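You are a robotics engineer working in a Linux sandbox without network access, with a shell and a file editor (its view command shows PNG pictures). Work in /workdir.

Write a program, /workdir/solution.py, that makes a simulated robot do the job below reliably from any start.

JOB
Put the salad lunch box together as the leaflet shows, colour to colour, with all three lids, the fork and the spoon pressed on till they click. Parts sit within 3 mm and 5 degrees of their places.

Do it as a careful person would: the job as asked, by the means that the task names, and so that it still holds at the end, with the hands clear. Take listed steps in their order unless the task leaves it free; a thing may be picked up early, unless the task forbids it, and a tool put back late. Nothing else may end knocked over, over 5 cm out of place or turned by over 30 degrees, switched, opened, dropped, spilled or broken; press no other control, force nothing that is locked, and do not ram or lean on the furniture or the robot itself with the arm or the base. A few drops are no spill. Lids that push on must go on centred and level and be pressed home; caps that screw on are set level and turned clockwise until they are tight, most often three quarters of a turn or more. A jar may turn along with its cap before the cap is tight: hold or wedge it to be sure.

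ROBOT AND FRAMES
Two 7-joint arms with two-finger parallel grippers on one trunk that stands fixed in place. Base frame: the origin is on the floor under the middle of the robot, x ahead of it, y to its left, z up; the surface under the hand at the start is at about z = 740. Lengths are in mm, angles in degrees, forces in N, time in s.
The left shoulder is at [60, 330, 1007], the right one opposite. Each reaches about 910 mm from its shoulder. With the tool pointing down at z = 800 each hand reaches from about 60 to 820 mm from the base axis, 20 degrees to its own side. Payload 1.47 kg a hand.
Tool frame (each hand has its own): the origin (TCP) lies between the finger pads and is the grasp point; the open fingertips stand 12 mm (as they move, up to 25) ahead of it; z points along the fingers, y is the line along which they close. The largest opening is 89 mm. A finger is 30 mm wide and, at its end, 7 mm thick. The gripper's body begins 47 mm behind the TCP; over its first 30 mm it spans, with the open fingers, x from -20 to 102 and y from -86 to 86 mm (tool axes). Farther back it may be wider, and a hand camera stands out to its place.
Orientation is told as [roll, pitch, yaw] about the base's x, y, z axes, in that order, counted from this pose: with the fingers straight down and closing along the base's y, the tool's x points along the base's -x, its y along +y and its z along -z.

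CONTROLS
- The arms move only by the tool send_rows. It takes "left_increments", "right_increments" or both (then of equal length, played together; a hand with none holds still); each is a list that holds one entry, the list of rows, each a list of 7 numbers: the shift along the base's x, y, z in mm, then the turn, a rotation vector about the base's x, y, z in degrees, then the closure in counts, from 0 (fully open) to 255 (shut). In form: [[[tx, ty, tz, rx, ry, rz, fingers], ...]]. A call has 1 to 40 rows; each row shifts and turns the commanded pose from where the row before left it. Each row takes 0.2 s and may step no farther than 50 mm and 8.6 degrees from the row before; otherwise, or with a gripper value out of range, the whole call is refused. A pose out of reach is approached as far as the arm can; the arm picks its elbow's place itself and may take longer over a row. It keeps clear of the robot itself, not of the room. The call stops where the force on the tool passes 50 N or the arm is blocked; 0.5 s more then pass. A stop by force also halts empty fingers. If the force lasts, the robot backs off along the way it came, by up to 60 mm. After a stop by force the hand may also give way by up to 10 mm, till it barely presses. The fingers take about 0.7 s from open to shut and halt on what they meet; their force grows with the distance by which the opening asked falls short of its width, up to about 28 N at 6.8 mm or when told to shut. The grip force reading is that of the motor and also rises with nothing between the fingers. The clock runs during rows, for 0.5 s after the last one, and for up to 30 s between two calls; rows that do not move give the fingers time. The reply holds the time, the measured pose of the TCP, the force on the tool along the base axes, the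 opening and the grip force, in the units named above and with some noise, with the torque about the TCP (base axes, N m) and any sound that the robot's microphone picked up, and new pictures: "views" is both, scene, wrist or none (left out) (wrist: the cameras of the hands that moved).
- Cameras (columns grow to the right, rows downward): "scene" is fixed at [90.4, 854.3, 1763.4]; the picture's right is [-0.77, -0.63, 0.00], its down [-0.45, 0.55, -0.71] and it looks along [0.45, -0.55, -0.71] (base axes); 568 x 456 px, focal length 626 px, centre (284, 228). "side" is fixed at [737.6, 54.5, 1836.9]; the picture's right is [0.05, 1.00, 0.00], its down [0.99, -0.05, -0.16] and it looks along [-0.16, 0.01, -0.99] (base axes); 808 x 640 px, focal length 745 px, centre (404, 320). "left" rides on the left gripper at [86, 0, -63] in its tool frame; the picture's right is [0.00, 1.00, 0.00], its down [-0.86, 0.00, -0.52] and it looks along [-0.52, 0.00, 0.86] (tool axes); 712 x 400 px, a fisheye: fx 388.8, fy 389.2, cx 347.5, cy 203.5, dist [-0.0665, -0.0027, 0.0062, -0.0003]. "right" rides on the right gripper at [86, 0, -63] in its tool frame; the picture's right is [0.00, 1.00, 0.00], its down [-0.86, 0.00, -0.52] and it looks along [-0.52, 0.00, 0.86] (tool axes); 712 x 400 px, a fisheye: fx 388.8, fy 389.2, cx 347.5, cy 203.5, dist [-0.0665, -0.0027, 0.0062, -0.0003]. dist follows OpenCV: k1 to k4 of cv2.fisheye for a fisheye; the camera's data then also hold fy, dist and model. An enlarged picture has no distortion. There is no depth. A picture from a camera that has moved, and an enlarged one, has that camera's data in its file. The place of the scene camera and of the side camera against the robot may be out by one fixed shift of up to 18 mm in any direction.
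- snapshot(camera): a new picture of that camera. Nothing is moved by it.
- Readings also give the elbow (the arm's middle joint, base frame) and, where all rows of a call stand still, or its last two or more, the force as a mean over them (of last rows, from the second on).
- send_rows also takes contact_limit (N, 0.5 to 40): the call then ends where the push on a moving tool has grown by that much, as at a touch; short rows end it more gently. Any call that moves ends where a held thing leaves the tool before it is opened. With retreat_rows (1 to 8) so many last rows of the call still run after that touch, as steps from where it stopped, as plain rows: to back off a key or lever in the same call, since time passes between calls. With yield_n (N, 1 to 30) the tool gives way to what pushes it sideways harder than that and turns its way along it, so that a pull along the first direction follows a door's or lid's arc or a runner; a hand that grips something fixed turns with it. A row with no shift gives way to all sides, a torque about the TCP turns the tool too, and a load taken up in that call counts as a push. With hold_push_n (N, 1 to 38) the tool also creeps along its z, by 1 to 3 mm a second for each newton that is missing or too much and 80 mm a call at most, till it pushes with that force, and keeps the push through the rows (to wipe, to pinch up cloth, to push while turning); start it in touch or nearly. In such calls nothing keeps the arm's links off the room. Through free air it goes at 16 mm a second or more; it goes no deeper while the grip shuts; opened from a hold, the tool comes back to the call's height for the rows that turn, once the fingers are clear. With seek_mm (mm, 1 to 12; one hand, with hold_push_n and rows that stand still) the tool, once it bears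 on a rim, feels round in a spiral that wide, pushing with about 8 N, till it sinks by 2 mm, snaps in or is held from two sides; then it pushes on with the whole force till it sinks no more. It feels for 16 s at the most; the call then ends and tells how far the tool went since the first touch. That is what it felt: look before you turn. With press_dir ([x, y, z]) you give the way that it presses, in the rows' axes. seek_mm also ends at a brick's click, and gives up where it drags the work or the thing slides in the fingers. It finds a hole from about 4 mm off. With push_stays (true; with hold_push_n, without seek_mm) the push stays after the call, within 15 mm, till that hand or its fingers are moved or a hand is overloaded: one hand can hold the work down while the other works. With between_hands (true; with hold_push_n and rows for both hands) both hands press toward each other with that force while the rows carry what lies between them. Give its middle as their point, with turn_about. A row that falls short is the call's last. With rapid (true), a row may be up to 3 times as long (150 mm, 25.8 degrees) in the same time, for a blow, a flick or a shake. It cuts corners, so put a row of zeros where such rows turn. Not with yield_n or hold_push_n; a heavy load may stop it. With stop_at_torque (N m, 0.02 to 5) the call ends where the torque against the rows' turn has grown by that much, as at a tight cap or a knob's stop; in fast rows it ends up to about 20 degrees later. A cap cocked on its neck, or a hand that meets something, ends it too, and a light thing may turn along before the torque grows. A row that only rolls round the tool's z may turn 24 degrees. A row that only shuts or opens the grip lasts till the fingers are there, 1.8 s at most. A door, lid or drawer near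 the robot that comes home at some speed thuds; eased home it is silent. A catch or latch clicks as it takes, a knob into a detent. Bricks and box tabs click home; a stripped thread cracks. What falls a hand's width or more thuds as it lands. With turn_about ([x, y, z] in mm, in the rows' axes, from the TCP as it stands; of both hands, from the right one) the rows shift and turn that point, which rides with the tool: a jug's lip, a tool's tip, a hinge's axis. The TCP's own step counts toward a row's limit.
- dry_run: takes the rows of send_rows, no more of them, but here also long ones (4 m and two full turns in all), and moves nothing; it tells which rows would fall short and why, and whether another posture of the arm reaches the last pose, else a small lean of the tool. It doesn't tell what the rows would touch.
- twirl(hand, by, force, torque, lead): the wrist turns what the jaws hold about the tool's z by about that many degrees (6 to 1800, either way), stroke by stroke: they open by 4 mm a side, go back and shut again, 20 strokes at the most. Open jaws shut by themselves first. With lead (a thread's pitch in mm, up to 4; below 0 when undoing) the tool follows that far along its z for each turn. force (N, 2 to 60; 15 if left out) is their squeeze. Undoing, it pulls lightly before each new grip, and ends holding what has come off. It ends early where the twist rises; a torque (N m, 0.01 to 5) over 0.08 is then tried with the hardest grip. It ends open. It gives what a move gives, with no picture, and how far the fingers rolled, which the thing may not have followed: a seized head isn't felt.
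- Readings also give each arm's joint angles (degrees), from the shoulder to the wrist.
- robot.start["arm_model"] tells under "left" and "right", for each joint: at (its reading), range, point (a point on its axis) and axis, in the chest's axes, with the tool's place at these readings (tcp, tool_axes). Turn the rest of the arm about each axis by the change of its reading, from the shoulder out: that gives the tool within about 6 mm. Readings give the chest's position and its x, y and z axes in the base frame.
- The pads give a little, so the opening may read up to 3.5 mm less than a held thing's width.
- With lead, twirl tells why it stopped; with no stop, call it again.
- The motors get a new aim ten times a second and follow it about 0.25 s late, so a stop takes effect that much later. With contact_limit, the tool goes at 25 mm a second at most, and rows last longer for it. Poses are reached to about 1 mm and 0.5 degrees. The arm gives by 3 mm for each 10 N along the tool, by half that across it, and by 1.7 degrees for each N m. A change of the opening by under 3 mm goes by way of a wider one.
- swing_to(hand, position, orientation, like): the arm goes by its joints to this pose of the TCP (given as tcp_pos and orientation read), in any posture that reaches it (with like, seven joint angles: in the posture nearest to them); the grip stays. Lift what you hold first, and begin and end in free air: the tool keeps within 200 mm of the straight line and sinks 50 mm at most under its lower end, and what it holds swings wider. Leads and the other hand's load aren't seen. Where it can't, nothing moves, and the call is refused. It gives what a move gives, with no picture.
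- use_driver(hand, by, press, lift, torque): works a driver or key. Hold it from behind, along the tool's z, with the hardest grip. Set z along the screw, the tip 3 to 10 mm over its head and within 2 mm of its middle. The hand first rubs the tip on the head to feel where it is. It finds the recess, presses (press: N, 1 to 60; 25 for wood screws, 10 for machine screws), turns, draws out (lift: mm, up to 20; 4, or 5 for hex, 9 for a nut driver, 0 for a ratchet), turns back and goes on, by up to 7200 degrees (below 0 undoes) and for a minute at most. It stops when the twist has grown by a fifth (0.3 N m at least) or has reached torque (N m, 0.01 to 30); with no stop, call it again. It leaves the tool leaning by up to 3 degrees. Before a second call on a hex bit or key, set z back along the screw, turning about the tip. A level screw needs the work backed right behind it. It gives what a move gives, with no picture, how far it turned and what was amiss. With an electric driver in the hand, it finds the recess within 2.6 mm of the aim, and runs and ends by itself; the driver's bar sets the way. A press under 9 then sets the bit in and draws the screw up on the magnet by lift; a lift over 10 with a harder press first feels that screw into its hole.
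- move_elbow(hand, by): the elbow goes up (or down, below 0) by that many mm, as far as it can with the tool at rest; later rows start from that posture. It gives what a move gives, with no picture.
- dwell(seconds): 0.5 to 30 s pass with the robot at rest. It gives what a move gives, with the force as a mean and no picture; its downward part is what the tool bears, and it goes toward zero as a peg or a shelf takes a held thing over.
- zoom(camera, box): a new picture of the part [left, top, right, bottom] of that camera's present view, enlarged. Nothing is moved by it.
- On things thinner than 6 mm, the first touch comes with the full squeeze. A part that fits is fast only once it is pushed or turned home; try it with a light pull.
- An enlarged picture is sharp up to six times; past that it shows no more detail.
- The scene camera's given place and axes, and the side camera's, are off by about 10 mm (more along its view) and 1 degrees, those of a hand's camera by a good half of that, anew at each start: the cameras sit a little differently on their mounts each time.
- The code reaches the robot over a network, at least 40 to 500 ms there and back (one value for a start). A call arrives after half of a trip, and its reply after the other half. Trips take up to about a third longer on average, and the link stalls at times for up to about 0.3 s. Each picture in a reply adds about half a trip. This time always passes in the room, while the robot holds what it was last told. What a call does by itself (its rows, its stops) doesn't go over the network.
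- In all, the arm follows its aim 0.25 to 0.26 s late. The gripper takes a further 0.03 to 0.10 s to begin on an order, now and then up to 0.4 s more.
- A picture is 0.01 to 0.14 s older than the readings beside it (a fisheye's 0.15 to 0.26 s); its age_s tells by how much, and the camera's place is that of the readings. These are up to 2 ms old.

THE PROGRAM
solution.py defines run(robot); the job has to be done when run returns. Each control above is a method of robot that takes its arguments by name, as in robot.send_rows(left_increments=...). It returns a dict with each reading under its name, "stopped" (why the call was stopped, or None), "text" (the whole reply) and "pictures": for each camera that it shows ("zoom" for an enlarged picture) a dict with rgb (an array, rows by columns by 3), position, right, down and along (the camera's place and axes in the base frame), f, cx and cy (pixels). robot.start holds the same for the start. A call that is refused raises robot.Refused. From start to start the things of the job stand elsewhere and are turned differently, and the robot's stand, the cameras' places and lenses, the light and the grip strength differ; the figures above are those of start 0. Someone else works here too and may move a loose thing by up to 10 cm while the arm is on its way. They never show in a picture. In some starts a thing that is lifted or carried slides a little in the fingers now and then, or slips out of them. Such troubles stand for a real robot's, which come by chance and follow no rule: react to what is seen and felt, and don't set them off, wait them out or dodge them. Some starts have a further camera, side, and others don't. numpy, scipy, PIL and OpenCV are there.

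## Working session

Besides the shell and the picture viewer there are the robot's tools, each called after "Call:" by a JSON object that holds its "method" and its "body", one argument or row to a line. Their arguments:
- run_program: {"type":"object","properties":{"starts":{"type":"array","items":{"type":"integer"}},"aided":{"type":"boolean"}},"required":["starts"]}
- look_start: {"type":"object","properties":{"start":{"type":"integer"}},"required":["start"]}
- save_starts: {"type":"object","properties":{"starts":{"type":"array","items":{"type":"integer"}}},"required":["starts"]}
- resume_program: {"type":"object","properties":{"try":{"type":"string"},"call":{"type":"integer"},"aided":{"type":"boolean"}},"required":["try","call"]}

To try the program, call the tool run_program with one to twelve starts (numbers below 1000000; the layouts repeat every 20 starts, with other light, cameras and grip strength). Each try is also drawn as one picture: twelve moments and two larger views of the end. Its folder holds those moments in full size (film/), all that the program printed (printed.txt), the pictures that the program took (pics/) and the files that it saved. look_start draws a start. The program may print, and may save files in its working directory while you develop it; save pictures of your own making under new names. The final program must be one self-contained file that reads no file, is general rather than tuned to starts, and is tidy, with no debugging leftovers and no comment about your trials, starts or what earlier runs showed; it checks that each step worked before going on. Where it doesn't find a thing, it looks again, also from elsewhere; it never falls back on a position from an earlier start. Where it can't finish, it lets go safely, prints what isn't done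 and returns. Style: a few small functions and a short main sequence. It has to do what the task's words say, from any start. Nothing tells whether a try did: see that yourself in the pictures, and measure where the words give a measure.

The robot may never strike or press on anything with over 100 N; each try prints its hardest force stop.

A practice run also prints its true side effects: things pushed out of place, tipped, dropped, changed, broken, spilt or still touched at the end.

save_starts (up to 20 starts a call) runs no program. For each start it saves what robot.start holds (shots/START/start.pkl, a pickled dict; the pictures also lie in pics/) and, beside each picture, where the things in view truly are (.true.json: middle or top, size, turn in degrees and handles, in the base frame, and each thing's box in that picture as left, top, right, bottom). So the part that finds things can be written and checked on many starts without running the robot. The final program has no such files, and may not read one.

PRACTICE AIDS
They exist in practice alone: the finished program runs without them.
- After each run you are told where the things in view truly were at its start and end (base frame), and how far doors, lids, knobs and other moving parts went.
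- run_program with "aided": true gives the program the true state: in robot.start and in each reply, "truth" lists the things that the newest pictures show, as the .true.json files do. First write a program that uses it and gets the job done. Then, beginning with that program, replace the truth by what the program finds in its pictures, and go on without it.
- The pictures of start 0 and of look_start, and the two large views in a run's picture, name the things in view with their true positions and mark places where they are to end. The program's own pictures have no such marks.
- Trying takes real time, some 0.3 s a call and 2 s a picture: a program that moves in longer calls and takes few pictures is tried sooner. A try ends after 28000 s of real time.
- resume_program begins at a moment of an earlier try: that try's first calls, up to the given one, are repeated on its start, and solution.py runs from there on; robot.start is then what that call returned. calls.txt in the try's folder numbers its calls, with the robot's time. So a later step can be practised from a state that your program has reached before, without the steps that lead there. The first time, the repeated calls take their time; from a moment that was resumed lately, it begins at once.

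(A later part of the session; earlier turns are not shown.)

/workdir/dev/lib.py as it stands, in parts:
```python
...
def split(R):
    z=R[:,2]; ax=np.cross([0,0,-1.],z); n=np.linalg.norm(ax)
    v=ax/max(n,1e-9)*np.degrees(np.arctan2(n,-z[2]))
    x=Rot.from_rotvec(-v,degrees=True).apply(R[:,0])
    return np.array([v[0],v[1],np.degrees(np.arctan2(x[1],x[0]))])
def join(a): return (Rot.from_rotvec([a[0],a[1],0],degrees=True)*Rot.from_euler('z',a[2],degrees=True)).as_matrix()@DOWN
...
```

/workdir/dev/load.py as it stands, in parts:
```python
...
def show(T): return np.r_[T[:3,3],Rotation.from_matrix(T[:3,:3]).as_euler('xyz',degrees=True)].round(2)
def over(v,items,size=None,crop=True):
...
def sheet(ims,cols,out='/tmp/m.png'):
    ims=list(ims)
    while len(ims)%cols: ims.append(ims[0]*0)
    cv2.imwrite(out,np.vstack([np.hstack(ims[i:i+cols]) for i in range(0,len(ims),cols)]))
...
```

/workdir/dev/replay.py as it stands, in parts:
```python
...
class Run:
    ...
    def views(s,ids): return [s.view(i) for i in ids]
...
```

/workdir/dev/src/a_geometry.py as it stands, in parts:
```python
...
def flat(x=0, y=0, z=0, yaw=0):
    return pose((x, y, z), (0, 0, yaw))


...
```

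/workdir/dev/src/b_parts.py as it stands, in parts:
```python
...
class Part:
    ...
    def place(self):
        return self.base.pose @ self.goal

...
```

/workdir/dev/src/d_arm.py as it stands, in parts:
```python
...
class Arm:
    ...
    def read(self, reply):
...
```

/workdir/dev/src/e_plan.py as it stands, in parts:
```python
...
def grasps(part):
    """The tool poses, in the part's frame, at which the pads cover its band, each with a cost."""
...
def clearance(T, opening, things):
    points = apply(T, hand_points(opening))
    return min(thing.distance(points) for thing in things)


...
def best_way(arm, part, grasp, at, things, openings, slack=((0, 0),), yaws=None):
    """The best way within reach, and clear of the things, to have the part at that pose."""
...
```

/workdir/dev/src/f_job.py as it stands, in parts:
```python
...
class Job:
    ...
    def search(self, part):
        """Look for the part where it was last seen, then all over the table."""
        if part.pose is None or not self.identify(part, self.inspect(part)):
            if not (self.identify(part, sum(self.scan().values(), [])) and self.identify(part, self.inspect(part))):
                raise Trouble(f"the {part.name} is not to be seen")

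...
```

```bash
cd /workdir; cat > dev/brief.sh <<'EOF'
#!/bin/bash
# plan lines, troubles and only the fits that are off
for d in "$@"; do echo "--- $d"; python3 - $d/out.txt <<'PY'
import sys,re
last=None; n=0; line=''
for l in open(sys.argv[1]):
    l=l.rstrip()
    if l.startswith('   #'):
        m=re.search(r'(REFUSED.*|left the tool|thud|blocked|passed|short|slid)',l)
        if not m: continue
        l='   #'+l.split()[1]+' '+l[m.start():][:50]
    elif l.startswith((' fit',' rec')):
        m=re.search(r'err \[(.*?)\] yaw (\S+) tilt (\S+)/(\S+)',l); s=re.search(r's=(\S+)',l)
        if m:
            e=[abs(float(x)) for x in m[1].split()]
            if max(e)<1.6 and abs(float(m[2]))<1.6 and abs(float(m[3])-float(m[4]))<4 and (not s or float(s[1])>.33): continue
        elif s and float(s[1])>.33: continue
        l=re.sub(r' +',' ',l)
    elif l.startswith(' cal'): continue
    elif l.startswith('=='): l=re.sub(r' +',' ',l).replace(' stage None','')
    elif l.startswith('MISFIT'): l='  ->'+re.sub(r' +',' ',l[l.index('['):])
    if l==last: continue
    last=l; print(l[:170],end='') if l.startswith('  ->') else print('\n'+l[:170],end='')
print()
PY
done
EOF
chmod +x dev/brief.sh; dev/brief.sh runs/014_*
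```

```text
--- runs/014_start2

 rec0 tub [672. 119. 756. 0. 0. 1.] err [-4.6 7.2 3.9] yaw 0.7 tilt 0.5/0 1.2s
== freezer pack left cost 26 lean 0 put [ 4. 10. 0. 180.] 0.6s
 fit18 freezer pack v[31] s=0.49 d=[-0. -0. 0.2 0. 0.1 0. ] err [-0. 2. -0.4] yaw 0.5 tilt 10.1/10
 fit19 freezer pack v[32, 33, 34] s=0.60 d=[ 0.1 0.4 -1.2 -0.5 -0. 0.3] err [-0.7 0.9 -1.6] yaw 0.4 tilt 0.5/0  ->[ 0.5 -1.2 0.4] False
== freezer pack left cost 26 lean 0 put [ 8. -5. 0. 180.] 1.0s
 fit27 freezer pack v[43, 44, 45] s=0.60 d=[-0.5 0.1 -1.4 -0.4 0.5 -0.4] err [-0.2 0.5 -1.8] yaw 0.6 tilt 0.7/0  ->[ 0.4 -1.4 0.4] False
== drain grid left cost 6 lean 0 put [ 0. 0. 0. 180.] 0.0s  ->[0.5 0.8 0.3] False
== crouton pot left cost 7 lean 10 put [ 0. 0. 0. -45.] 0.1s  ->[0.9 0.4 0. ] False
== dressing pot left cost 4 lean 0 put [ 0. 0. 0. -45.] 0.1s  ->[1. 0.8 0. ] False
== crouton lid left cost 11 lean 10 put [ 0. 0. 0. -45.] 0.1s  ->[ 1.1 -0.2 0. ] True
== dressing lid left cost 6 lean 0 put [ 0. 0. 0. -45.] 0.3s  ->[1. 0.1 0. ] True
== long divider right cost 10 lean 20 put [0. 0. 0. 0.] 0.0s
 fit70 long divider v[104] s=0.58 d=[-0.8 1.2 0. 0.3 -0. -0.1] err [-0.9 2.4 -0.6] yaw -0.0 tilt 0.3/3
 fit71 long divider v[105] s=0.55 d=[ 0.4 0.5 -0.1 0.3 0. -0. ] err [-0.5 2.7 -0.7] yaw -0.1 tilt 0.6/3
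 fit74 long divider v[108] s=0.50 d=[-0.8 -0.5 -2.6 -0.6 2.1 -0.5] err [-0.5 -0.2 -2.2] yaw -0.1 tilt 2.1/1  ->[0.6 0.5 0.1] False
 rec77 short divider [662. 477. 752. 5. 0. 90.] err [-2.6 -0.1 -0.4] yaw -0.0 tilt 5.4/0 0.1s
== short divider left cost 19 lean 20 put [ 0. 0. 0. 180.] 0.0s
 fit82 short divider v[119] s=0.63 d=[ 3. -0.3 -1.4 -0.4 -2.1 -0.2] err [ 0.5 -1.7 -0.8] yaw 0.1 tilt 2.0/1  ->[1. 0.4 0.4] False
== box lid right cost 20 lean 30 put [0. 0. 0. 0.] 0.0s
 fit89 tub v[128, 129] s=0.23 d=[-0.2 -0.2 -0. -0. 0. 0. ] err [-0.1 0.1 -0.4] yaw 0.5 tilt 0.0/0
the tub is no longer where it was
== box lid right cost 20 lean 30 put [0. 0. 0. 0.] 0.0s
 fit94 tub v[135, 136] s=0.22 d=[-0.3 -0.2 0. -0. 0. -0. ] err [-0.3 0.2 -0.4] yaw 0.5 tilt 0.0/0
the tub is no longer where it was
== box lid right cost 20 lean 30 put [0. 0. 0. 0.] 0.1s
 fit99 tub v[142, 143] s=0.23 d=[-0. -0.2 0. -0. 0. 0. ] err [ 0. 0.2 -0.4] yaw 0.5 tilt 0.0/0
the tub is no longer where it was
== box lid right cost 20 lean 30 put [0. 0. 0. 0.] 0.0s
 fit104 tub v[149, 150] s=0.22 d=[-0.2 -0.3 -0. -0. 0. -0. ] err [-0.1 0.1 -0.4] yaw 0.5 tilt 0.0/0
the tub is no longer where it was
== box lid right cost 20 lean 30 put [0. 0. 0. 0.] 0.0s
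 fit109 tub v[156, 157] s=0.23 d=[-0.1 -0.4 -0. -0. 0. -0. ] err [-0.1 -0. -0.4] yaw 0.5 tilt 0.0/0
the tub is no longer where it was
== box lid right cost 20 lean 30 put [0. 0. 0. 0.] 0.0s
 fit114 tub v[163, 164] s=0.22 d=[-0.2 -0.2 -0. -0. 0. 0. ] err [-0.2 0.2 -0.4] yaw 0.5 tilt 0.0/0
the tub is no longer where it was
== box lid right cost 20 lean 30 put [0. 0. 0. 0.] 0.0s
 fit119 tub v[170, 171] s=0.22 d=[-0.1 -0.3 -0. -0. 0. -0. ] err [-0. 0.1 -0.4] yaw 0.5 tilt 0.0/0
the tub is no longer where it was
== box lid right cost 20 lean 30 put [0. 0. 0. 0.] 0.0s
 fit124 tub v[177, 178] s=0.22 d=[-0.1 -0.1 0. -0. 0. 0. ] err [-0. 0.2 -0.4] yaw 0.5 tilt 0.0/0
the tub is no longer where it was
Stopped: the box lid is not in its place. Not done: box lid, spoon, fork
--- runs/014_start25

 rec0 tub [675. -38. 749. -1. 1. -1.] err [-1.6 1. -2.5] yaw -0.9 tilt 1.0/0 1.7s
 rec2 freezer pack [737. 249. 752. -9. 1. 78.] err [-0.8 0. -0.4] yaw 0.0 tilt 9.3/0 0.1s
== freezer pack left cost 28 lean 10 put [ 4. 10. 0. 180.] 0.6s
 fit19 freezer pack v[32, 33, 34] s=0.58 d=[-0.6 1. -1.3 1.4 -0.5 -0.3] err [-0.1 -0.3 -1.8] yaw -0.4 tilt 1.5/0  ->[ 0.9 -1.3 0.4] False
there is no way to take the freezer pack
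Stopped: the freezer pack is not in its place. Not done: freezer pack, drain grid, crouton pot, dressing pot, crouton lid, dressing lid, long divider, short divider, box 
--- runs/014_start29

 rec0 tub [726. 8. 749. -0. 0. 0.] err [-1.3 -3.7 -3.4] yaw 0.3 tilt 0.5/0 1.2s
 rec12 fork [528. 49. 758. -2. -0. -90.] err [-0.6 0.2 -2.2] yaw 0.1 tilt 1.9/0 0.6s
== freezer pack left cost 23 lean 10 put [ 4. 10. 0. 180.] 0.2s
 fit18 freezer pack v[31] s=0.44 d=[ 0.2 -0.1 -0.7 -0. -0.8 0.1] err [ 0.4 0.4 -1.6] yaw 0.1 tilt 10.3/10
 fit19 freezer pack v[32, 33, 34] s=0.57 d=[-1.1 0.6 -1.6 -0.7 -0.6 -0.2] err [ 0. -0.4 -1.9] yaw -0.1 tilt 0.9/0  ->[ 1.5 -1.6 0.2] False
== freezer pack left cost 35 lean 10 put [ 5. -5. 0. 180.] 1.1s
 fit27 freezer pack v[43, 44, 45] s=0.49 d=[-0.5 -0.5 -1.3 0.4 -0.2 -0.3] err [-0.5 0.5 -1.7] yaw -0.3 tilt 0.4/0  ->[ 0.8 -1.3 0.3] False
== drain grid left cost 16 lean 20 put [ 0. 0. 0. 180.] 0.0s  ->[0.8 0.9 0. ] False
== crouton pot right cost 18 lean 20 put [ 0. 0. 0. 45.] 0.1s  ->[0.9 0.5 0. ] False
== dressing pot left cost 12 lean 20 put [ 0. 0. 0. -30.] 0.1s  ->[0.8 0.9 0. ] False
== crouton lid right cost 27 lean 20 put [ 0. 0. 0. 45.] 0.1s  ->[0.9 0. 0. ] True
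== dressing lid left cost 20 lean 10 put [ 0. 0. 0. -45.] 0.2s  ->[0.9 0.5 0. ] True
== long divider right cost 10 lean 20 put [0. 0. 0. 0.] 0.0s
 fit70 long divider v[104] s=0.57 d=[-0.1 0.7 -0. 0.1 -0. 0.1] err [-0.3 2.1 0. ] yaw 0.2 tilt 0.1/3
 fit71 long divider v[105] s=0.45 d=[ 0.7 -0.2 -0. -0. 0. 0. ] err [ 0.3 1.9 -0. ] yaw 0.2 tilt 0.0/3
 fit72 long divider v[106, 107] s=0.33 d=[ 2. 0.1 -0.1 -0.2 -0.2 0.2] err [ 2.2 0.7 -0.5] yaw 0.7 tilt 0.3/2
 fit74 long divider v[108] s=0.51 d=[-1.9 1. 1.7 0.4 3.1 -0.5] err [1.7 0.8 1.3] yaw -0.3 tilt 2.9/1  ->[0.7 0.7 0.1] False
== short divider left cost 36 lean 40 put [ 0. 0. 0. 180.] 0.0s
   #481 left the tool; the commanded pose is now the measu
the short divider is not in the hand
== short divider left cost 36 lean 40 put [ 0. 0. 0. 180.] 0.0s
 fit81 short divider v[120] s=0.54 d=[ 0.1 -1.2 -0.1 0. -0. -0.1] err [ 3.7 0.5 -0.2] yaw -0.1 tilt 0.0/9
 fit82 short divider v[121] s=0.52 d=[-0.3 0.3 0. -0. -0. 0.3] err [ 3.4 0.2 -0.2] yaw 0.1 tilt 0.0/9
 fit83 short divider v[122, 123] s=0.45 d=[-2. -0. -0.2 0.2 0.4 -0.3] err [-0.8 2.3 0.2] yaw 0.0 tilt 0.6/0
 fit86 short divider v[125, 126] s=0.50 d=[-1.9 0.2 -0.5 0.1 -0.6 -0.2] err [-0. 3.8 -1. ] yaw -0.2 tilt 0.8/1
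 fit88 short divider v[127] s=0.49 d=[ 1.6 -0.1 0. 0. 0.7 0.1] err [-0.2 2.4 -0.4] yaw -0.6 tilt 0.6/0
 fit89 short divider v[128, 129] s=0.46 d=[ 0.4 0.1 -0.2 0.1 -0.2 -0.1] err [-0.2 4. -0.5] yaw -0.7 tilt 0.5/0
 fit92 short divider v[131, 132] s=0.48 d=[-0.1 0. 0. 0. -0.1 -0. ] err [-0.3 3.7 -0.2] yaw -0.7 tilt 0.1/1
 fit94 short divider v[133] s=0.53 d=[ 1.7 -0.1 -0.1 0. 0.8 0.2] err [-0.4 1.8 -1. ] yaw -0.5 tilt 1.1/1
 fit95 short divider v[134, 135] s=0.48 d=[ 0.6 0.1 0.3 0. -0. 0. ] err [ 0.4 3.6 -0.6] yaw -0.7 tilt 0.2/1
 fit97 short divider v[136] s=0.54 d=[ 0.9 -0.2 0.1 0. 0.8 0.2] err [ 0.4 2.3 -0.4] yaw -0.5 tilt 0.8/1
the short divider does not go in
 rec98 short divider None 0.1s
 rec99 short divider None 0.7s
the short divider is not to be seen
 rec100 short divider None 0.1s
 rec101 short divider None 0.5s
the short divider is not to be seen
 rec102 short divider None 0.1s
 rec103 short divider [ 845. -123. 754. -17. -0. 90.] err [ 84.7 -504.5 25.7] yaw -1.7 tilt 16.8/90 0.5s
 rec104 short divider None 0.6s
the short divider is not to be seen
 rec105 short divider None 0.5s
 rec106 short divider None 0.4s
the short divider is not to be seen
 rec107 short divider None 0.4s
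 rec108 short divider None 0.4s
the short divider is not to be seen
 rec109 short divider None 0.6s
 rec110 short divider None 0.4s
the short divider is not to be seen
Stopped: the short divider is not in its place. Not done: short divider, box lid, spoon, fork
--- runs/014_start31

 rec0 tub [724. 16. 757. -0. 0. -1.] err [-3. 4.4 5.4] yaw -0.7 tilt 0.4/0 1.2s
 rec2 freezer pack [765. 302. 751. -6. -1. 88.] err [ 0.3 -0.5 -0.7] yaw 0.2 tilt 6.5/0 0.1s
 rec12 fork [529. 50. 758. -2. -1. -90.] err [-0.2 0.9 -2.4] yaw -0.1 tilt 2.1/0 0.5s
== freezer pack left cost 23 lean 10 put [ 4. 10. 0. 180.] 0.2s
 fit18 freezer pack v[31] s=0.38 d=[-0.8 0. -1. 0. 1.2 0.1] err [ 0.9 1.9 -1.5] yaw 0.0 tilt 10.2/10
 fit19 freezer pack v[32, 33, 34] s=0.57 d=[-0.6 0.2 -1.4 0.3 -0.3 -0.3] err [-0.2 0.2 -1.8] yaw -0.6 tilt 0.4/0  ->[ 0.8 -1.3 0.3] False
there is no way to take the freezer pack
Stopped: the freezer pack is not in its place. Not done: freezer pack, drain grid, crouton pot, dressing pot, crouton lid, dressing lid, long divider, short divider, box 
--- runs/014_start39

 rec0 tub [671. 60. 747. -5. -1. -1.] err [-6.5 0.8 -5.4] yaw -0.6 tilt 4.7/0 2.1s
 rec2 freezer pack [635. 214. 751. -5. -0. 1.] err [ 0.5 0.2 -1.3] yaw 0.1 tilt 5.1/0 0.1s
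== freezer pack left cost 17 lean 0 put [ 4. 10. 0. 180.] 0.3s
 fit16 freezer pack v[29, 30] s=0.41 d=[-1.2 0.1 -0.1 -0. 0.2 0. ] err [ 0.1 1.9 -1.2] yaw -0.0 tilt 10.1/10
 fit19 freezer pack v[32, 33, 34] s=0.61 d=[-0.8 -0.4 -1.3 0.4 0.1 -0.6] err [ 0.3 -0. -1.6] yaw -0.4 tilt 0.4/0  ->[ 1. -1.3 0.5] False
there is no way to take the freezer pack
Stopped: the freezer pack is not in its place. Not done: freezer pack, drain grid, crouton pot, dressing pot, crouton lid, dressing lid, long divider, short divider, box 
--- runs/014_start6

 rec0 tub [729. 111. 744. 0. -0. 0.] err [ 2. -1.1 -8.2] yaw 0.1 tilt 0.6/0 1.0s
 rec12 fork [529. 150. 759. -4. 1. -90.] err [ 0. 0.6 -1. ] yaw 0.1 tilt 4.5/0 0.3s
== freezer pack left cost 28 lean 10 put [ 4. 10. 0. 180.] 0.3s
 fit19 freezer pack v[32, 33, 34] s=0.58 d=[-1. 1.1 -1.1 -0. -0.6 0.2] err [ 0.2 0.1 -1.7] yaw 0.2 tilt 0.6/0  ->[ 1.5 -1.1 0.2] False
== freezer pack left cost 20 lean 10 put [ 5. -5. 0. 180.] 0.7s
 fit22 freezer pack v[38] s=0.33 d=[-0.4 0.1 -0.2 -0. 0.1 -0.2] err [ 0.6 0.1 -0.5] yaw -0.2 tilt 0.1/0
 fit27 freezer pack v[43, 44, 45] s=0.56 d=[ 0.2 -1.4 -1. 1.4 -0.6 -0.1] err [ 0.8 0.2 -1.6] yaw -0.1 tilt 1.5/0  ->[ 1.6 -1. 0. ] False
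== drain grid left cost 11 lean 0 put [ 0. 0. 0. 180.] 0.0s  ->[0.7 0.5 0. ] False
== crouton pot left cost 13 lean 20 put [ 0. 0. 0. -45.] 0.0s  ->[0.2 0.5 0. ] False
== dressing pot left cost 8 lean 0 put [ 0. 0. 0. -45.] 0.2s  ->[0.9 0.4 0. ] False
== crouton lid left cost 28 lean 20 put [ 0. 0. 0. -45.] 0.2s  ->[0.2 0.4 0. ] True
== dressing lid left cost 11 lean 0 put [ 0. 0. 0. -45.] 0.5s  ->[0.5 0.5 0. ] True
== long divider right cost 17 lean 30 put [0. 0. 0. 0.] 0.0s  ->[0.7 0.6 0. ] False
 rec77 short divider [720. 477. 752. -3. -0. 90.] err [ 1.8 -0.1 -0.4] yaw -0.0 tilt 3.3/0 0.2s
== short divider left cost 26 lean 30 put [ 0. 0. 0. 180.] 0.0s  ->[1.6 0.4 0. ] False
== box lid right cost 7 lean 0 put [0. 0. 0. 0.] stage [ 409. -238.] 0.1s
   #517 thud | stopped in row 8 (right hand): the held thi
the box lid is not in the hand
== box lid right cost 7 lean 0 put [0. 0. 0. 0.] stage [ 409. -238.] 0.1s
== box lid right cost 38 lean 50 put [0. 0. 0. 0.] 0.0s
 fit95 tub v[138, 139] s=0.24 d=[-0.2 -0.2 0. 0. -0. -0. ] err [-0.3 0.2 -0.6] yaw 0.1 tilt 0.0/0
the tub is no longer where it was
== box lid right cost 38 lean 50 put [0. 0. 0. 0.] 0.0s
 fit100 tub v[145, 146] s=0.24 d=[-0.2 -0.2 0. 0. -0. -0. ] err [-0.2 0.2 -0.6] yaw 0.1 tilt 0.0/0
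the tub is no longer where it was
== box lid right cost 38 lean 50 put [0. 0. 0. 0.] 0.0s
   #644 left the tool; the commanded pose is now the measu
the box lid is not in the hand
== box lid right cost 38 lean 50 put [0. 0. 0. 0.] 0.0s
 fit108 tub v[157, 158] s=0.23 d=[-0.1 -0.3 0. 0. 0. 0. ] err [-0.1 0.2 -0.6] yaw 0.2 tilt 0.0/0
the tub is no longer where it was
== box lid right cost 38 lean 50 put [0. 0. 0. 0.] 0.0s
 fit113 tub v[164, 165] s=0.23 d=[-0.1 -0.2 0. 0. -0. -0. ] err [-0.1 0.3 -0.6] yaw 0.1 tilt 0.0/0
the tub is no longer where it was
== box lid right cost 38 lean 50 put [0. 0. 0. 0.] 0.0s
 fit118 tub v[171, 172] s=0.22 d=[ 0.2 -0.5 0. 0. 0. 0. ] err [ 0.1 -0.1 -0.6] yaw 0.1 tilt 0.0/0
the tub is no longer where it was
Stopped: the box lid is not in its place. Not done: box lid, spoon, fork
```

```bash
cd /workdir/dev; cat > /tmp/t.py <<'EOF'
exec(open('/workdir/dev/replay.py').read())
class Rb: 
    start=pickle.load(open('/workdir/shots/0/start.pkl','rb')); Refused=Exception
job=Job(Rb)
for tx,ty in ((677,-38),(677,62),(727,12),(727,-38),(677,162)):
  job.tub.pose=job.board.pose=flat(tx,ty,752); a,p=job.parts[:2]
  for off in (0,-1):
    a.pose=flat(off)@a.place; o=[]
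    for (c,g),arm in product(grasps(p),job.arms):
        w=best_way(arm,p,g,p.place,[job.tub,a],[54],p.slack)
        if w: o.append((round(c+w.cost),arm.name[0],round(np.degrees(np.arcsin(g[0,2]))),show(w.offset)[2:].round().tolist(),round(clearance(p.place@w.offset@g,54,[job.tub]),1),round(clearance(p.place@w.offset@g,54,[a]),1)))
    print(tx,ty,off,len(o),[' '.join(map(str,x)) for x in sorted(o)[:3]])
EOF
python3 /tmp/t.py; grep -E "rec|no way" /workdir/runs/014_start{25,31,39}/out.txt -h | grep pack | awk 'NR%18<5'
```

```text
677 -38 0 52 ['18 l 10 [5.0, -5.0, 0.0, 180.0] 2.1 3.1', '18 r 10 [5.0, 5.0, 0.0, 0.0] 2.1 3.1', '20 l 0 [8.0, -5.0, 0.0, 180.0] 3.4 5.2']
677 -38 -1 52 ['18 l 10 [5.0, -5.0, 0.0, 180.0] 2.1 3.1', '18 r 10 [5.0, 5.0, 0.0, 0.0] 2.1 3.1', '20 l 0 [8.0, -5.0, 0.0, 180.0] 3.4 5.2']
677 62 0 41 ['17 l 0 [8.0, -5.0, 0.0, 180.0] 3.4 5.2', '19 l 10 [5.0, -5.0, 0.0, 180.0] 2.1 3.1', '21 l 0 [8.0, -5.0, 0.0, 180.0] 3.4 5.2']
677 62 -1 41 ['17 l 0 [8.0, -5.0, 0.0, 180.0] 3.4 5.2', '19 l 10 [5.0, -5.0, 0.0, 180.0] 2.1 3.1', '21 l 0 [8.0, -5.0, 0.0, 180.0] 3.4 5.2']
727 12 0 30 ['24 l 10 [5.0, -5.0, 0.0, 180.0] 2.1 3.1', '25 l 20 [8.0, -5.0, 0.0, 180.0] 3.3 6.6', '27 l 10 [5.0, -5.0, 0.0, 180.0] 2.1 3.1']
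727 12 -1 30 ['24 l 10 [5.0, -5.0, 0.0, 180.0] 2.1 3.1', '25 l 20 [8.0, -5.0, 0.0, 180.0] 3.3 6.5', '27 l 10 [5.0, -5.0, 0.0, 180.0] 2.1 3.1']
727 -38 0 32 ['28 l 20 [8.0, -5.0, 0.0, 180.0] 3.3 6.6', '29 r 20 [8.0, 5.0, 0.0, 0.0] 3.3 6.6', '31 l 20 [8.0, -5.0, 0.0, 180.0] 3.3 6.6']
727 -38 -1 32 ['28 l 20 [8.0, -5.0, 0.0, 180.0] 3.3 6.5', '29 r 20 [8.0, 5.0, 0.0, 0.0] 3.3 6.5', '31 l 20 [8.0, -5.0, 0.0, 180.0] 3.3 6.5']
677 162 0 30 ['17 l 0 [8.0, -5.0, 0.0, 180.0] 3.4 5.2', '19 l 10 [5.0, -5.0, 0.0, 180.0] 2.1 3.1', '21 l 0 [8.0, -5.0, 0.0, 180.0] 3.4 5.2']
677 162 -1 30 ['17 l 0 [8.0, -5.0, 0.0, 180.0] 3.4 5.2', '19 l 10 [5.0, -5.0, 0.0, 180.0] 2.1 3.1', '21 l 0 [8.0, -5.0, 0.0, 180.0] 3.4 5.2']
 rec1 freezer pack [702. 132. 751.  -1.  -0. 180.] err [-0.  -0.1 -1. ] yaw -0.1 tilt 0.7/0 0.2s
 rec2 freezer pack [737. 249. 752.  -9.   1.  78.] err [-0.8  0.  -0.4] yaw 0.0 tilt 9.3/0 0.1s
 rec13 freezer pack [702. 131. 752.   0.   0. 180.] err [-0.3 -0.6 -0.5] yaw -0.1 tilt 0.1/0 0.1s
 rec21 freezer pack [735. 249. 752.  -0.   0.  78.] err [-0.6 -0.4  0. ] yaw -0.1 tilt 0.2/0 0.1s
 rec28 freezer pack [736. 249. 752.  -0.   0.  78.] err [-0.5 -0.2  0.1] yaw -0.1 tilt 0.3/0 0.1s
there is no way to take the freezer pack
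 rec1 freezer pack [492. 230. 749.  -2.  11. 171.] err [ 0.   0.8 -0.9] yaw -0.4 tilt 11.0/11 0.3s
 rec2 freezer pack [765. 302. 751.  -6.  -1.  88.] err [ 0.3 -0.5 -0.7] yaw 0.2 tilt 6.5/0 0.1s
 rec13 freezer pack [492. 230. 749.  -2.  11. 171.] err [-0.1  0.5 -0.7] yaw -0.3 tilt 11.6/11 0.1s
there is no way to take the freezer pack
 rec28 freezer pack [764. 302. 752.  -0.   0.  88.] err [ 0.1 -0.  -0.4] yaw -0.0 tilt 0.5/0 0.1s
there is no way to take the freezer pack
 rec1 freezer pack [671. 299. 752.   1.   0.  19.] err [ 0.3  0.2 -0.2] yaw -0.2 tilt 1.0/0 0.3s
 rec2 freezer pack [635. 214. 751.  -5.  -0.   1.] err [ 0.5  0.2 -1.3] yaw 0.1 tilt 5.1/0 0.1s
 rec27 freezer pack [634. 215. 751.   0.  -0.   1.] err [ 0.3  0.  -0.8] yaw 0.2 tilt 0.4/0 0.2s
there is no way to take the freezer pack
 rec28 freezer pack [634. 215. 751.   0.  -0.   1.] err [ 0.2  0.2 -0.9] yaw -0.0 tilt 0.2/0 0.2s
there is no way to take the freezer pack
```

```bash
cd /workdir/dev; cat > sf.py <<'EOF'
"""sf.py size cols run:fit ..."""
exec(open('/workdir/dev/replay.py').read())
ims=[]
for a in sys.argv[3:]:
    n,k=a.split(':'); r=Run(n.replace('_','_start')); 
    for k in k.split(','):
        f=r.rec['fits'][int(k)]; p=PARTS[f['name']]
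        ims+=[over(v,[(p,f['F'])],int(sys.argv[1])) for v in r.views(f['views'])]
sheet(ims,int(sys.argv[2]))
EOF
python3 sf.py 500 3 014_29:89,88,72,74; awk '/ fit82/,/ fit89/' /workdir/runs/014_start29/out.txt | cut -c1-200 | sed 's/ M \[[^]]*\]//; s/ q \[[^]]*\]//'
```

```text
 fit82 short divider v[121] s=0.52 d=[-0.3  0.3  0.  -0.  -0.   0.3] err [ 3.4  0.2 -0.2] yaw 0.1 tilt 0.0/9
   # 502 send l 736.3 [724.3, 369.5, 846.5] [0.3, 39.9, -89.8] F [-0.14, 0.08, -0.35] w 24.9 0.1  
   # 503 send l 737.5 [723.3, 369.3, 847.3] [-0.2, 40.1, -90.1] F [0.23, 0.12, -0.21] w 24.9 0.0  
   # 504 send l 740.4 [723.5, 369.4, 817.3] [-0.3, 40.1, -90.2] F [-0.19, -0.03, -0.03] w 24.9 0.0 {'contact_limit': 4} 
   # 505 send l 741.8 [720.9, 369.6, 817.4] [-1.1, 40.1, -90.4] F [-4.9, -0.5, 1.78] w 3.4 23.5  
   # 506 send l 744.2 [722.7, 369.7, 925.4] [0.3, 40.1, -89.4] F [0.3, -0.7, 0.4] w 2.9 23.0  
   # 507 send l 751.4 [729.2, -51.0, 926.0] [-0.1, 39.8, 90.3] F [0.32, -0.37, -0.29] w 2.9 22.6  
 fit83 short divider v[122, 123] s=0.45 d=[-2.  -0.  -0.2  0.2  0.4 -0.3] err [-0.8  2.3  0.2] yaw 0.0 tilt 0.6/0
 fit84 tub v[122, 123] s=0.36 d=[-0.2 -0.1 -0.  -0.   0.  -0.1] err [ 0.  -0.1 -0.4] yaw 0.2 tilt 0.0/0
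   # 510 send l 753.2 [727.6, -51.7, 925.5] [0.3, 40.5, 90.5] F [0.3, -0.19, -0.25] w 2.9 23.3  
   # 511 send l 755.8 [727.5, -51.1, 887.0] [-0.2, 40.3, 90.6] F [0.12, 0.11, -0.37] w 2.9 23.0 {'contact_limit': 4} 
 fit85 short divider v[124] s=0.53 d=[ 1.   0.  -0.1 -0.   0.7 -0. ] err [-0.4  0.6  0.2] yaw -0.6 tilt 0.9/0
   # 513 send l 757.8 [727.9, -50.2, 881.2] [-0.2, 40.1, 90.6] F [0.6, 0.5, 0.2] w 2.9 23.0 {'contact_limit': 5} stopped in row 6 (left hand): LIMIT
   # 514 send l 759.6 [727.5, -51.3, 926.0] [-0.2, 40.3, 90.6] F [0.3, -0.7, 0.1] w 2.9 23.3  
   # 515 send l 761.2 [727.1, -51.3, 925.2] [0.4, 40.5, 90.6] F [-0.05, 0.1, -0.04] w 2.9 22.7  
 fit86 short divider v[125, 126] s=0.50 d=[-1.9  0.2 -0.5  0.1 -0.6 -0.2] err [-0.   3.8 -1. ] yaw -0.2 tilt 0.8/1
 fit87 tub v[125, 126] s=0.35 d=[ 0.2 -0.  -0.   0.  -0.   0.1] err [ 0.3 -0.1 -0.4] yaw 0.3 tilt 0.0/0
   # 518 send l 763.1 [727.8, -54.3, 926.3] [0.1, 39.8, 90.8] F [-0.07, -0.29, -0.1] w 2.9 22.9  
   # 519 send l 765.7 [727.8, -53.2, 888.7] [0.3, 39.4, 91.0] F [0.03, 0.21, -0.36] w 2.9 22.3 {'contact_limit': 4} 
   # 520 send l 766.9 [728.0, -54.2, 887.8] [0.6, 40.0, 91.2] F [-0.35, -0.43, -0.04] w 2.9 22.9  
   # 521 send l 768.1 [727.8, -54.2, 887.8] [0.0, 39.9, 90.8] F [0.0, -0.07, 0.32] w 2.9 23.0  
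 fit88 short divider v[127] s=0.49 d=[ 1.6 -0.1  0.   0.   0.7  0.1] err [-0.2  2.4 -0.4] yaw -0.6 tilt 0.6/0
   # 523 send l 770.1 [727.5, -54.7, 883.8] [0.0, 39.9, 90.8] F [-0.5, 0.9, 0.6] w 2.9 23.1 {'contact_limit': 5} stopped in row 6 (left hand): LIMIT
   # 524 send l 771.9 [727.9, -54.2, 926.1] [0.2, 39.4, 91.0] F [-0.1, 0.4, -0.5] w 2.9 22.5  
   # 525 send l 773.5 [727.9, -54.1, 925.9] [0.5, 40.1, 91.2] F [-0.07, -0.03, -0.19] w 2.9 23.1  
 fit89 short divider v[128, 129] s=0.46 d=[ 0.4  0.1 -0.2  0.1 -0.2 -0.1] err [-0.2  4.  -0.5] yaw -0.7 tilt 0.5/0
```

View /tmp/m.png

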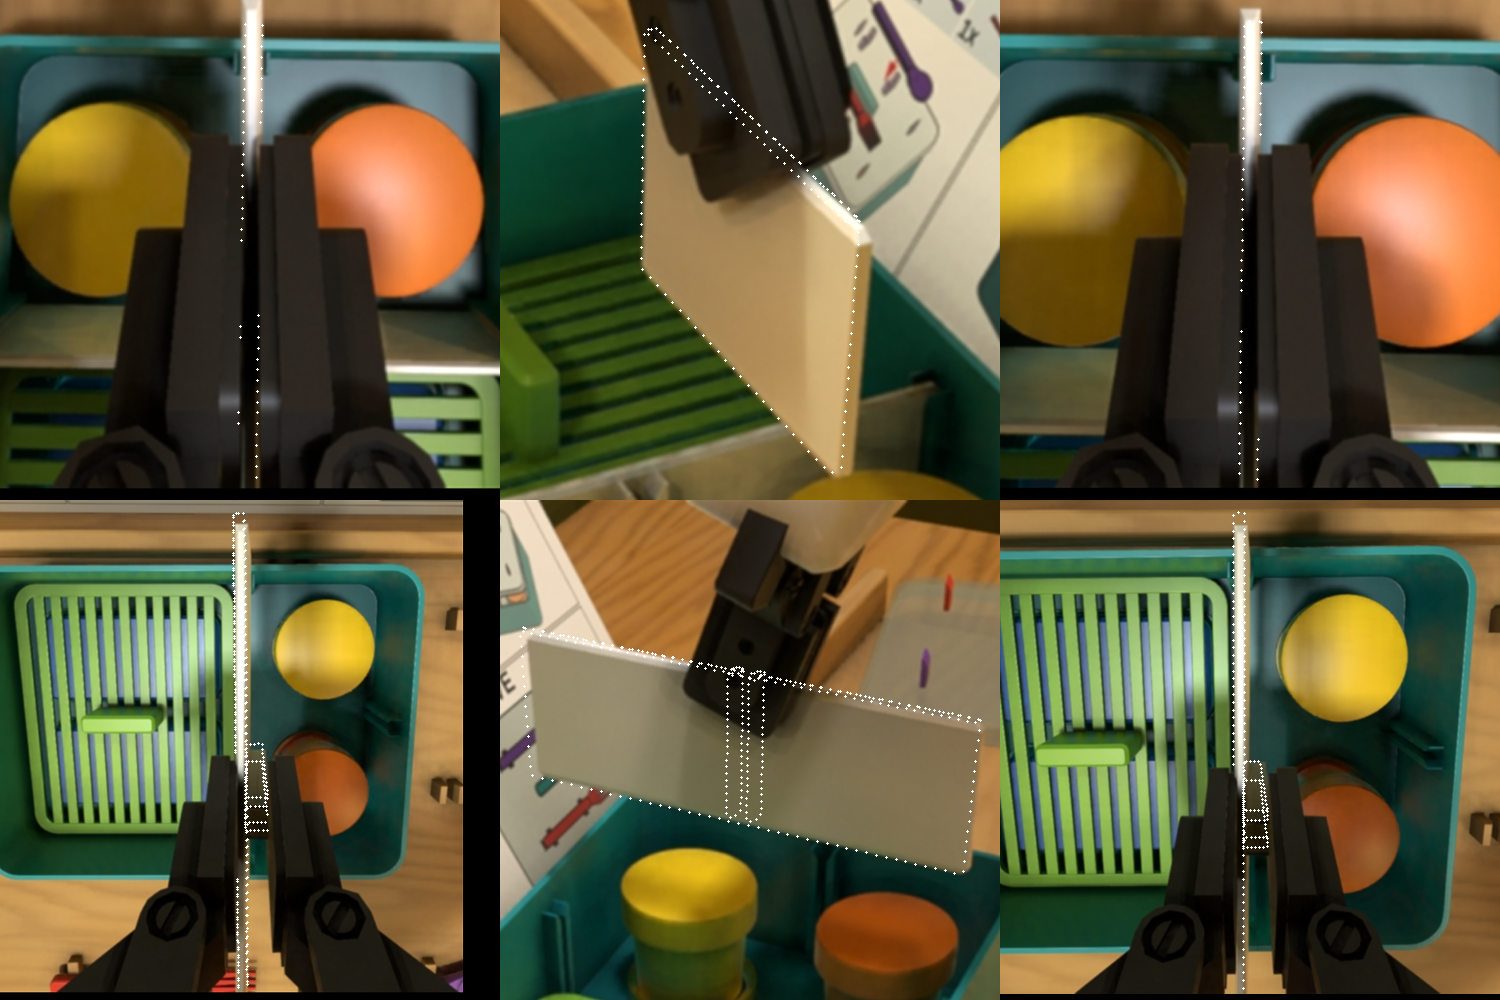

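```bash
cd /workdir/dev; wc -l src/*.py; cat src/a_geometry.py src/b_parts.py
```

```text
   75 src/a_geometry.py
  169 src/b_parts.py
  220 src/c_vision.py
  161 src/d_arm.py
   95 src/e_plan.py
  321 src/f_job.py
 1041 total
"""Puts the salad lunch box together, step by step as the leaflet shows.

Lengths are in mm and angles in degrees. A pose is a 4 x 4 matrix. A part's own
frame has its origin in the middle of its foot, x along its length and z up.
"""
from dataclasses import dataclass
from functools import cache, cached_property
from itertools import product

import cv2
import numpy as np
from scipy.spatial.transform import Rotation


class Trouble(Exception):
    """A step did not work."""


# ---------------------------------------------------------------- geometry

def pose(position=(0, 0, 0), turn=(0, 0, 0)):
    T = np.eye(4)
    T[:3, :3] = Rotation.from_rotvec(np.array(turn, float), degrees=True).as_matrix()
    T[:3, 3] = position
    return T


def flat(x=0, y=0, z=0, yaw=0):
    return pose((x, y, z), (0, 0, yaw))


def raised(T, by):
    return flat(z=by) @ T


def apply(T, points):
    return np.asarray(points, float) @ T[:3, :3].T + T[:3, 3]


def apart(T, other):
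    return norm((T - other)[:3, 3])


def turn_of(T):
    return Rotation.from_matrix(T[:3, :3]).as_rotvec(degrees=True)


def bearing(v):
    return np.degrees(np.arctan2(v[1], v[0]))


def tilt_of(T):
    return np.degrees(np.arccos(np.clip(T[2, 2], -1, 1)))


inv, norm = np.linalg.inv, np.linalg.norm
DOWN = pose(turn=(180, 0, 0))


def tool_pose(heading, lean):
    """The tool with its camera toward `heading` and its fingers leaning that way."""
    return flat(yaw=heading) @ pose(turn=(0, -lean, 0)) @ DOWN


def tilt_and_heading(T):
    axis = np.cross([0, 0, -1], T[:3, 2])
    tilt = axis / max(norm(axis), 1e-9) * (180 - tilt_of(T))
    return np.array([tilt[0], tilt[1], bearing((pose(turn=-tilt) @ T)[:3, 0])])


def lattice(xs, ys, zs, pitch):
    axes = [np.linspace(a, b, int(np.ceil(abs(b - a) / pitch)) + 1) for a, b in (xs, ys, zs)]
    return np.stack(np.meshgrid(*axes), -1).reshape(-1, 3)


# ------------------------------------------------------------------- parts

@dataclass
class Block:
    """A convex block with rounded corners. Its levels are (height, inset) pairs.

    A block without a colour is only an obstacle; one with a wall is open at the top; a hand may enter a roomy one.
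    """
    colour: str
    length: float
    width: float
    radius: float
    levels: list
    x: float = 0
    y: float = 0
    wall: float = 0
    roomy: bool = False

    def ring(self, z, inset):
        steps = 9 if self.radius > 5 else 3
        angle = np.concatenate([np.linspace(k, k + 1, steps) for k in range(4)]) * np.pi / 2
        signs = np.repeat([(1, 1), (-1, 1), (-1, -1), (1, -1)], steps, axis=0)
        hubs = signs * (self.length / 2 - self.radius, self.width / 2 - self.radius) + (self.x, self.y)
        return np.c_[hubs + (self.radius - inset) * np.c_[np.cos(angle), np.sin(angle)], np.full(len(hubs), z)]

    @cached_property
    def corners(self):
        return np.vstack([self.ring(*level) for level in self.levels])

    @cached_property
    def outlines(self):
        """The sets of corners whose hulls show as edges: the whole block, its top, its opening."""
        z, inset = self.levels[-1]
        tops = [self.ring(z, inset + wall) for wall in sorted({0, self.wall})]
        return [self.corners, *tops] if self.colour else []

    def distance(self, points):
        """The least distance of the points from the block, taken as solid below its top."""
        out = abs(points[:, :2] - (self.x, self.y)) - (self.length / 2, self.width / 2) + self.radius
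        aside = norm(np.maximum(out, 0), axis=1) + np.minimum(out.max(1), 0) - self.radius
        if self.roomy:
            aside = abs(aside + self.wall / 2) - self.wall / 2
        return np.maximum(aside, points[:, 2] - self.levels[-1][0]).min()


def upright(low, high, bevel=0):
    if not bevel:
        return [(low, 0), (high, 0)]
    return [(low, bevel), (low + bevel, 0), (high - bevel, 0), (high, bevel)]


@dataclass(eq=False)
class Part:
    name: str
    blocks: list
    goal: np.ndarray = None   # its place on its base
    base: "Part" = None
    width: float = 0          # between the fingers, which close along its y
    band: tuple = ()          # the heights between which the pads hold it
    spots: tuple = ((0, 0),)  # where it may be held
    yaws: tuple = (0,)        # the turns that leave it the same
    play: float = 5           # how far the fingers open to let it go
    entry: float = 12         # how far above its place the close fit begins
    slack: tuple = ((0, 0),)  # the heights and rolls with which it may be let go
    clicks: bool = False
    rolls: bool = False       # it may lie on its side
    pose: np.ndarray = None
    clicked: bool = False

    @cached_property
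    def corners(self):
        return np.vstack([block.corners for block in self.blocks])

    @property
    def points(self):
        return apply(self.pose, self.corners)

    @property
    def place(self):
        return self.base.pose @ self.goal

    def distance(self, points):
        own = apply(inv(self.pose), points)
        return min(block.distance(own) for block in self.blocks)


ROUND, EITHER_WAY = tuple(range(0, 360, 15)), (0, 180)
TUB_HEIGHT, FLOOR, BOARD_THICKNESS = 66, 4, 12
TABLE = 740
CARRY_HEIGHT, SWING_HEIGHT = TABLE + 120, TABLE + 200  # of a held part's foot; of the TCP
RINGS = {"yellow": (39, -67.5), "orange": (-39, -67.5)}
CLIP_ROWS = {"purple": 46, "red": -46}
TOUCH = Part("spot for the shut fingers", [], band=(0, 3), yaws=ROUND, play=0)


def make_tub():
    return Part("tub", [
        Block("teal", 160, 220, 16, upright(0, TUB_HEIGHT), wall=3, roomy=True),
        *[Block(colour, 50.2, 50.2, 25.1, upright(FLOOR, 10), *at, wall=2.3) for colour, at in RINGS.items()],
        *[Block(None, 6, 10, 0, upright(FLOOR, 56), x, -26) for x in (74, -74)],
        Block(None, 10, 6, 0, upright(FLOOR, 56), 0, -104)])


def make_board():
    """The board, its back rail and the table under it, about the tub's place."""
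    return Part("board", [Block(None, 330, 860, 0, upright(-BOARD_THICKNESS, 0), -60),
                          Block(None, 14, 860, 0, upright(0, 26), 98),
                          Block(None, 3000, 3000, 0, upright(-50, -BOARD_THICKNESS))])


def make_pack(tub, x):
    return Part("freezer pack", [Block("blue", 104, 50, 9, upright(0, 18, 1.5))], flat(x, 42, FLOOR, 90), tub,
                width=50, band=(9, 18), spots=((0, 0), (15, 0), (-15, 0)), yaws=EITHER_WAY, play=4, entry=6,
                slack=tuple(product((0, 3, 6, 9), (0, 5, -5, 10, -10))))


def make_grid(tub):
    blocks = [Block("green", 123.6, 150.6, 12, upright(0, 3)), Block("green", 40, 10, 3, upright(3, 27))]
    return Part("drain grid", blocks, flat(0, 43, FLOOR + 18, 90), tub,
                width=10, band=(8, 27), yaws=EITHER_WAY, play=10, entry=45)


def make_pot(name, colour, tub):
    blocks = [Block(colour, 44.2, 44.2, 22.1, [(0, 2.4), (44, 0)], wall=3.3)]
    return Part(name, blocks, flat(*RINGS[colour], FLOOR), tub, width=44, band=(29, 44), yaws=ROUND,
                entry=8, rolls=True)


def make_pot_lid(name, colour, tub):
    return Part(name, [Block(colour, 50.5, 50.5, 25.25, upright(0, 13.6))], flat(*RINGS[colour], 38), tub,
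                width=50.5, band=(3, 14), yaws=ROUND, clicks=True)


def make_divider(name, length, goal, tub, ribs=(), **holding):
    blocks = [Block("pale", length, 2.5, 0, upright(0, 52))]
    blocks += [Block("pale", 2.6, 6, 0, upright(0, 50), x, -4.2) for x in ribs]
    return Part(name, blocks, goal, tub, entry=63, **holding)


def make_box_lid(tub):
    blocks = [Block("teal", 70, 14, 4, upright(11, 29)), Block(None, 227, 167, 18, upright(0, 11))]
    for colour, y in CLIP_ROWS.items():
        blocks += [Block(colour, 7.6, 2.6, 0, upright(14, 26.2), x, y + jaw) for x in (-49, 19) for jaw in (7.8, -7.8)]
        blocks += [Block(colour, 7.6, 12.5, 0, upright(11, 17.7), x, y) for x in (-49, 19)]
        blocks += [Block(colour, 2.6, 11.8, 0, upright(11, 25), x, y) for x in (-67, 82)]
    return Part("box lid", blocks, flat(0, 0, 59, -90), tub, width=14, band=(14, 31), play=10, entry=9, clicks=True)


def make_cutlery(name, colour, head, lid):
    blocks = [Block(colour, 100, 11.7, 3, upright(0, 8, 0.8), -22.5), Block(colour, *head)]
    return Part(name, blocks, flat(7.5, CLIP_ROWS[colour], 18), lid, width=12, band=(-1, 8), spots=((-22, 0),),
                play=8, entry=10, slack=tuple(product([0], (0, 4, -4, 8, -8))), clicks=True)


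def leaflet(tub):
    """The parts in the order in which they go in."""
    lid = make_box_lid(tub)
    return [make_pack(tub, 34), make_pack(tub, -34), make_grid(tub),
            make_pot("crouton pot", "yellow", tub), make_pot("dressing pot", "orange", tub),
            make_pot_lid("crouton lid", "yellow", tub), make_pot_lid("dressing lid", "orange", tub),
            make_divider("long divider", 153, flat(0, -26, FLOOR), tub, ribs=(3.6, -3.6),
                         width=8.5, band=(36, 52), spots=((0, -3),)),
            make_divider("short divider", 78, flat(0, -67.3, FLOOR, 90), tub, width=2.5, band=(39, 52),
                         yaws=EITHER_WAY, play=4),
            lid,
            make_cutlery("spoon", "purple", (38, 30.5, 15.2, upright(2, 6), 53.5), lid),
            make_cutlery("fork", "red", (32, 21, 0, upright(2, 6), 56.5), lid)]
```

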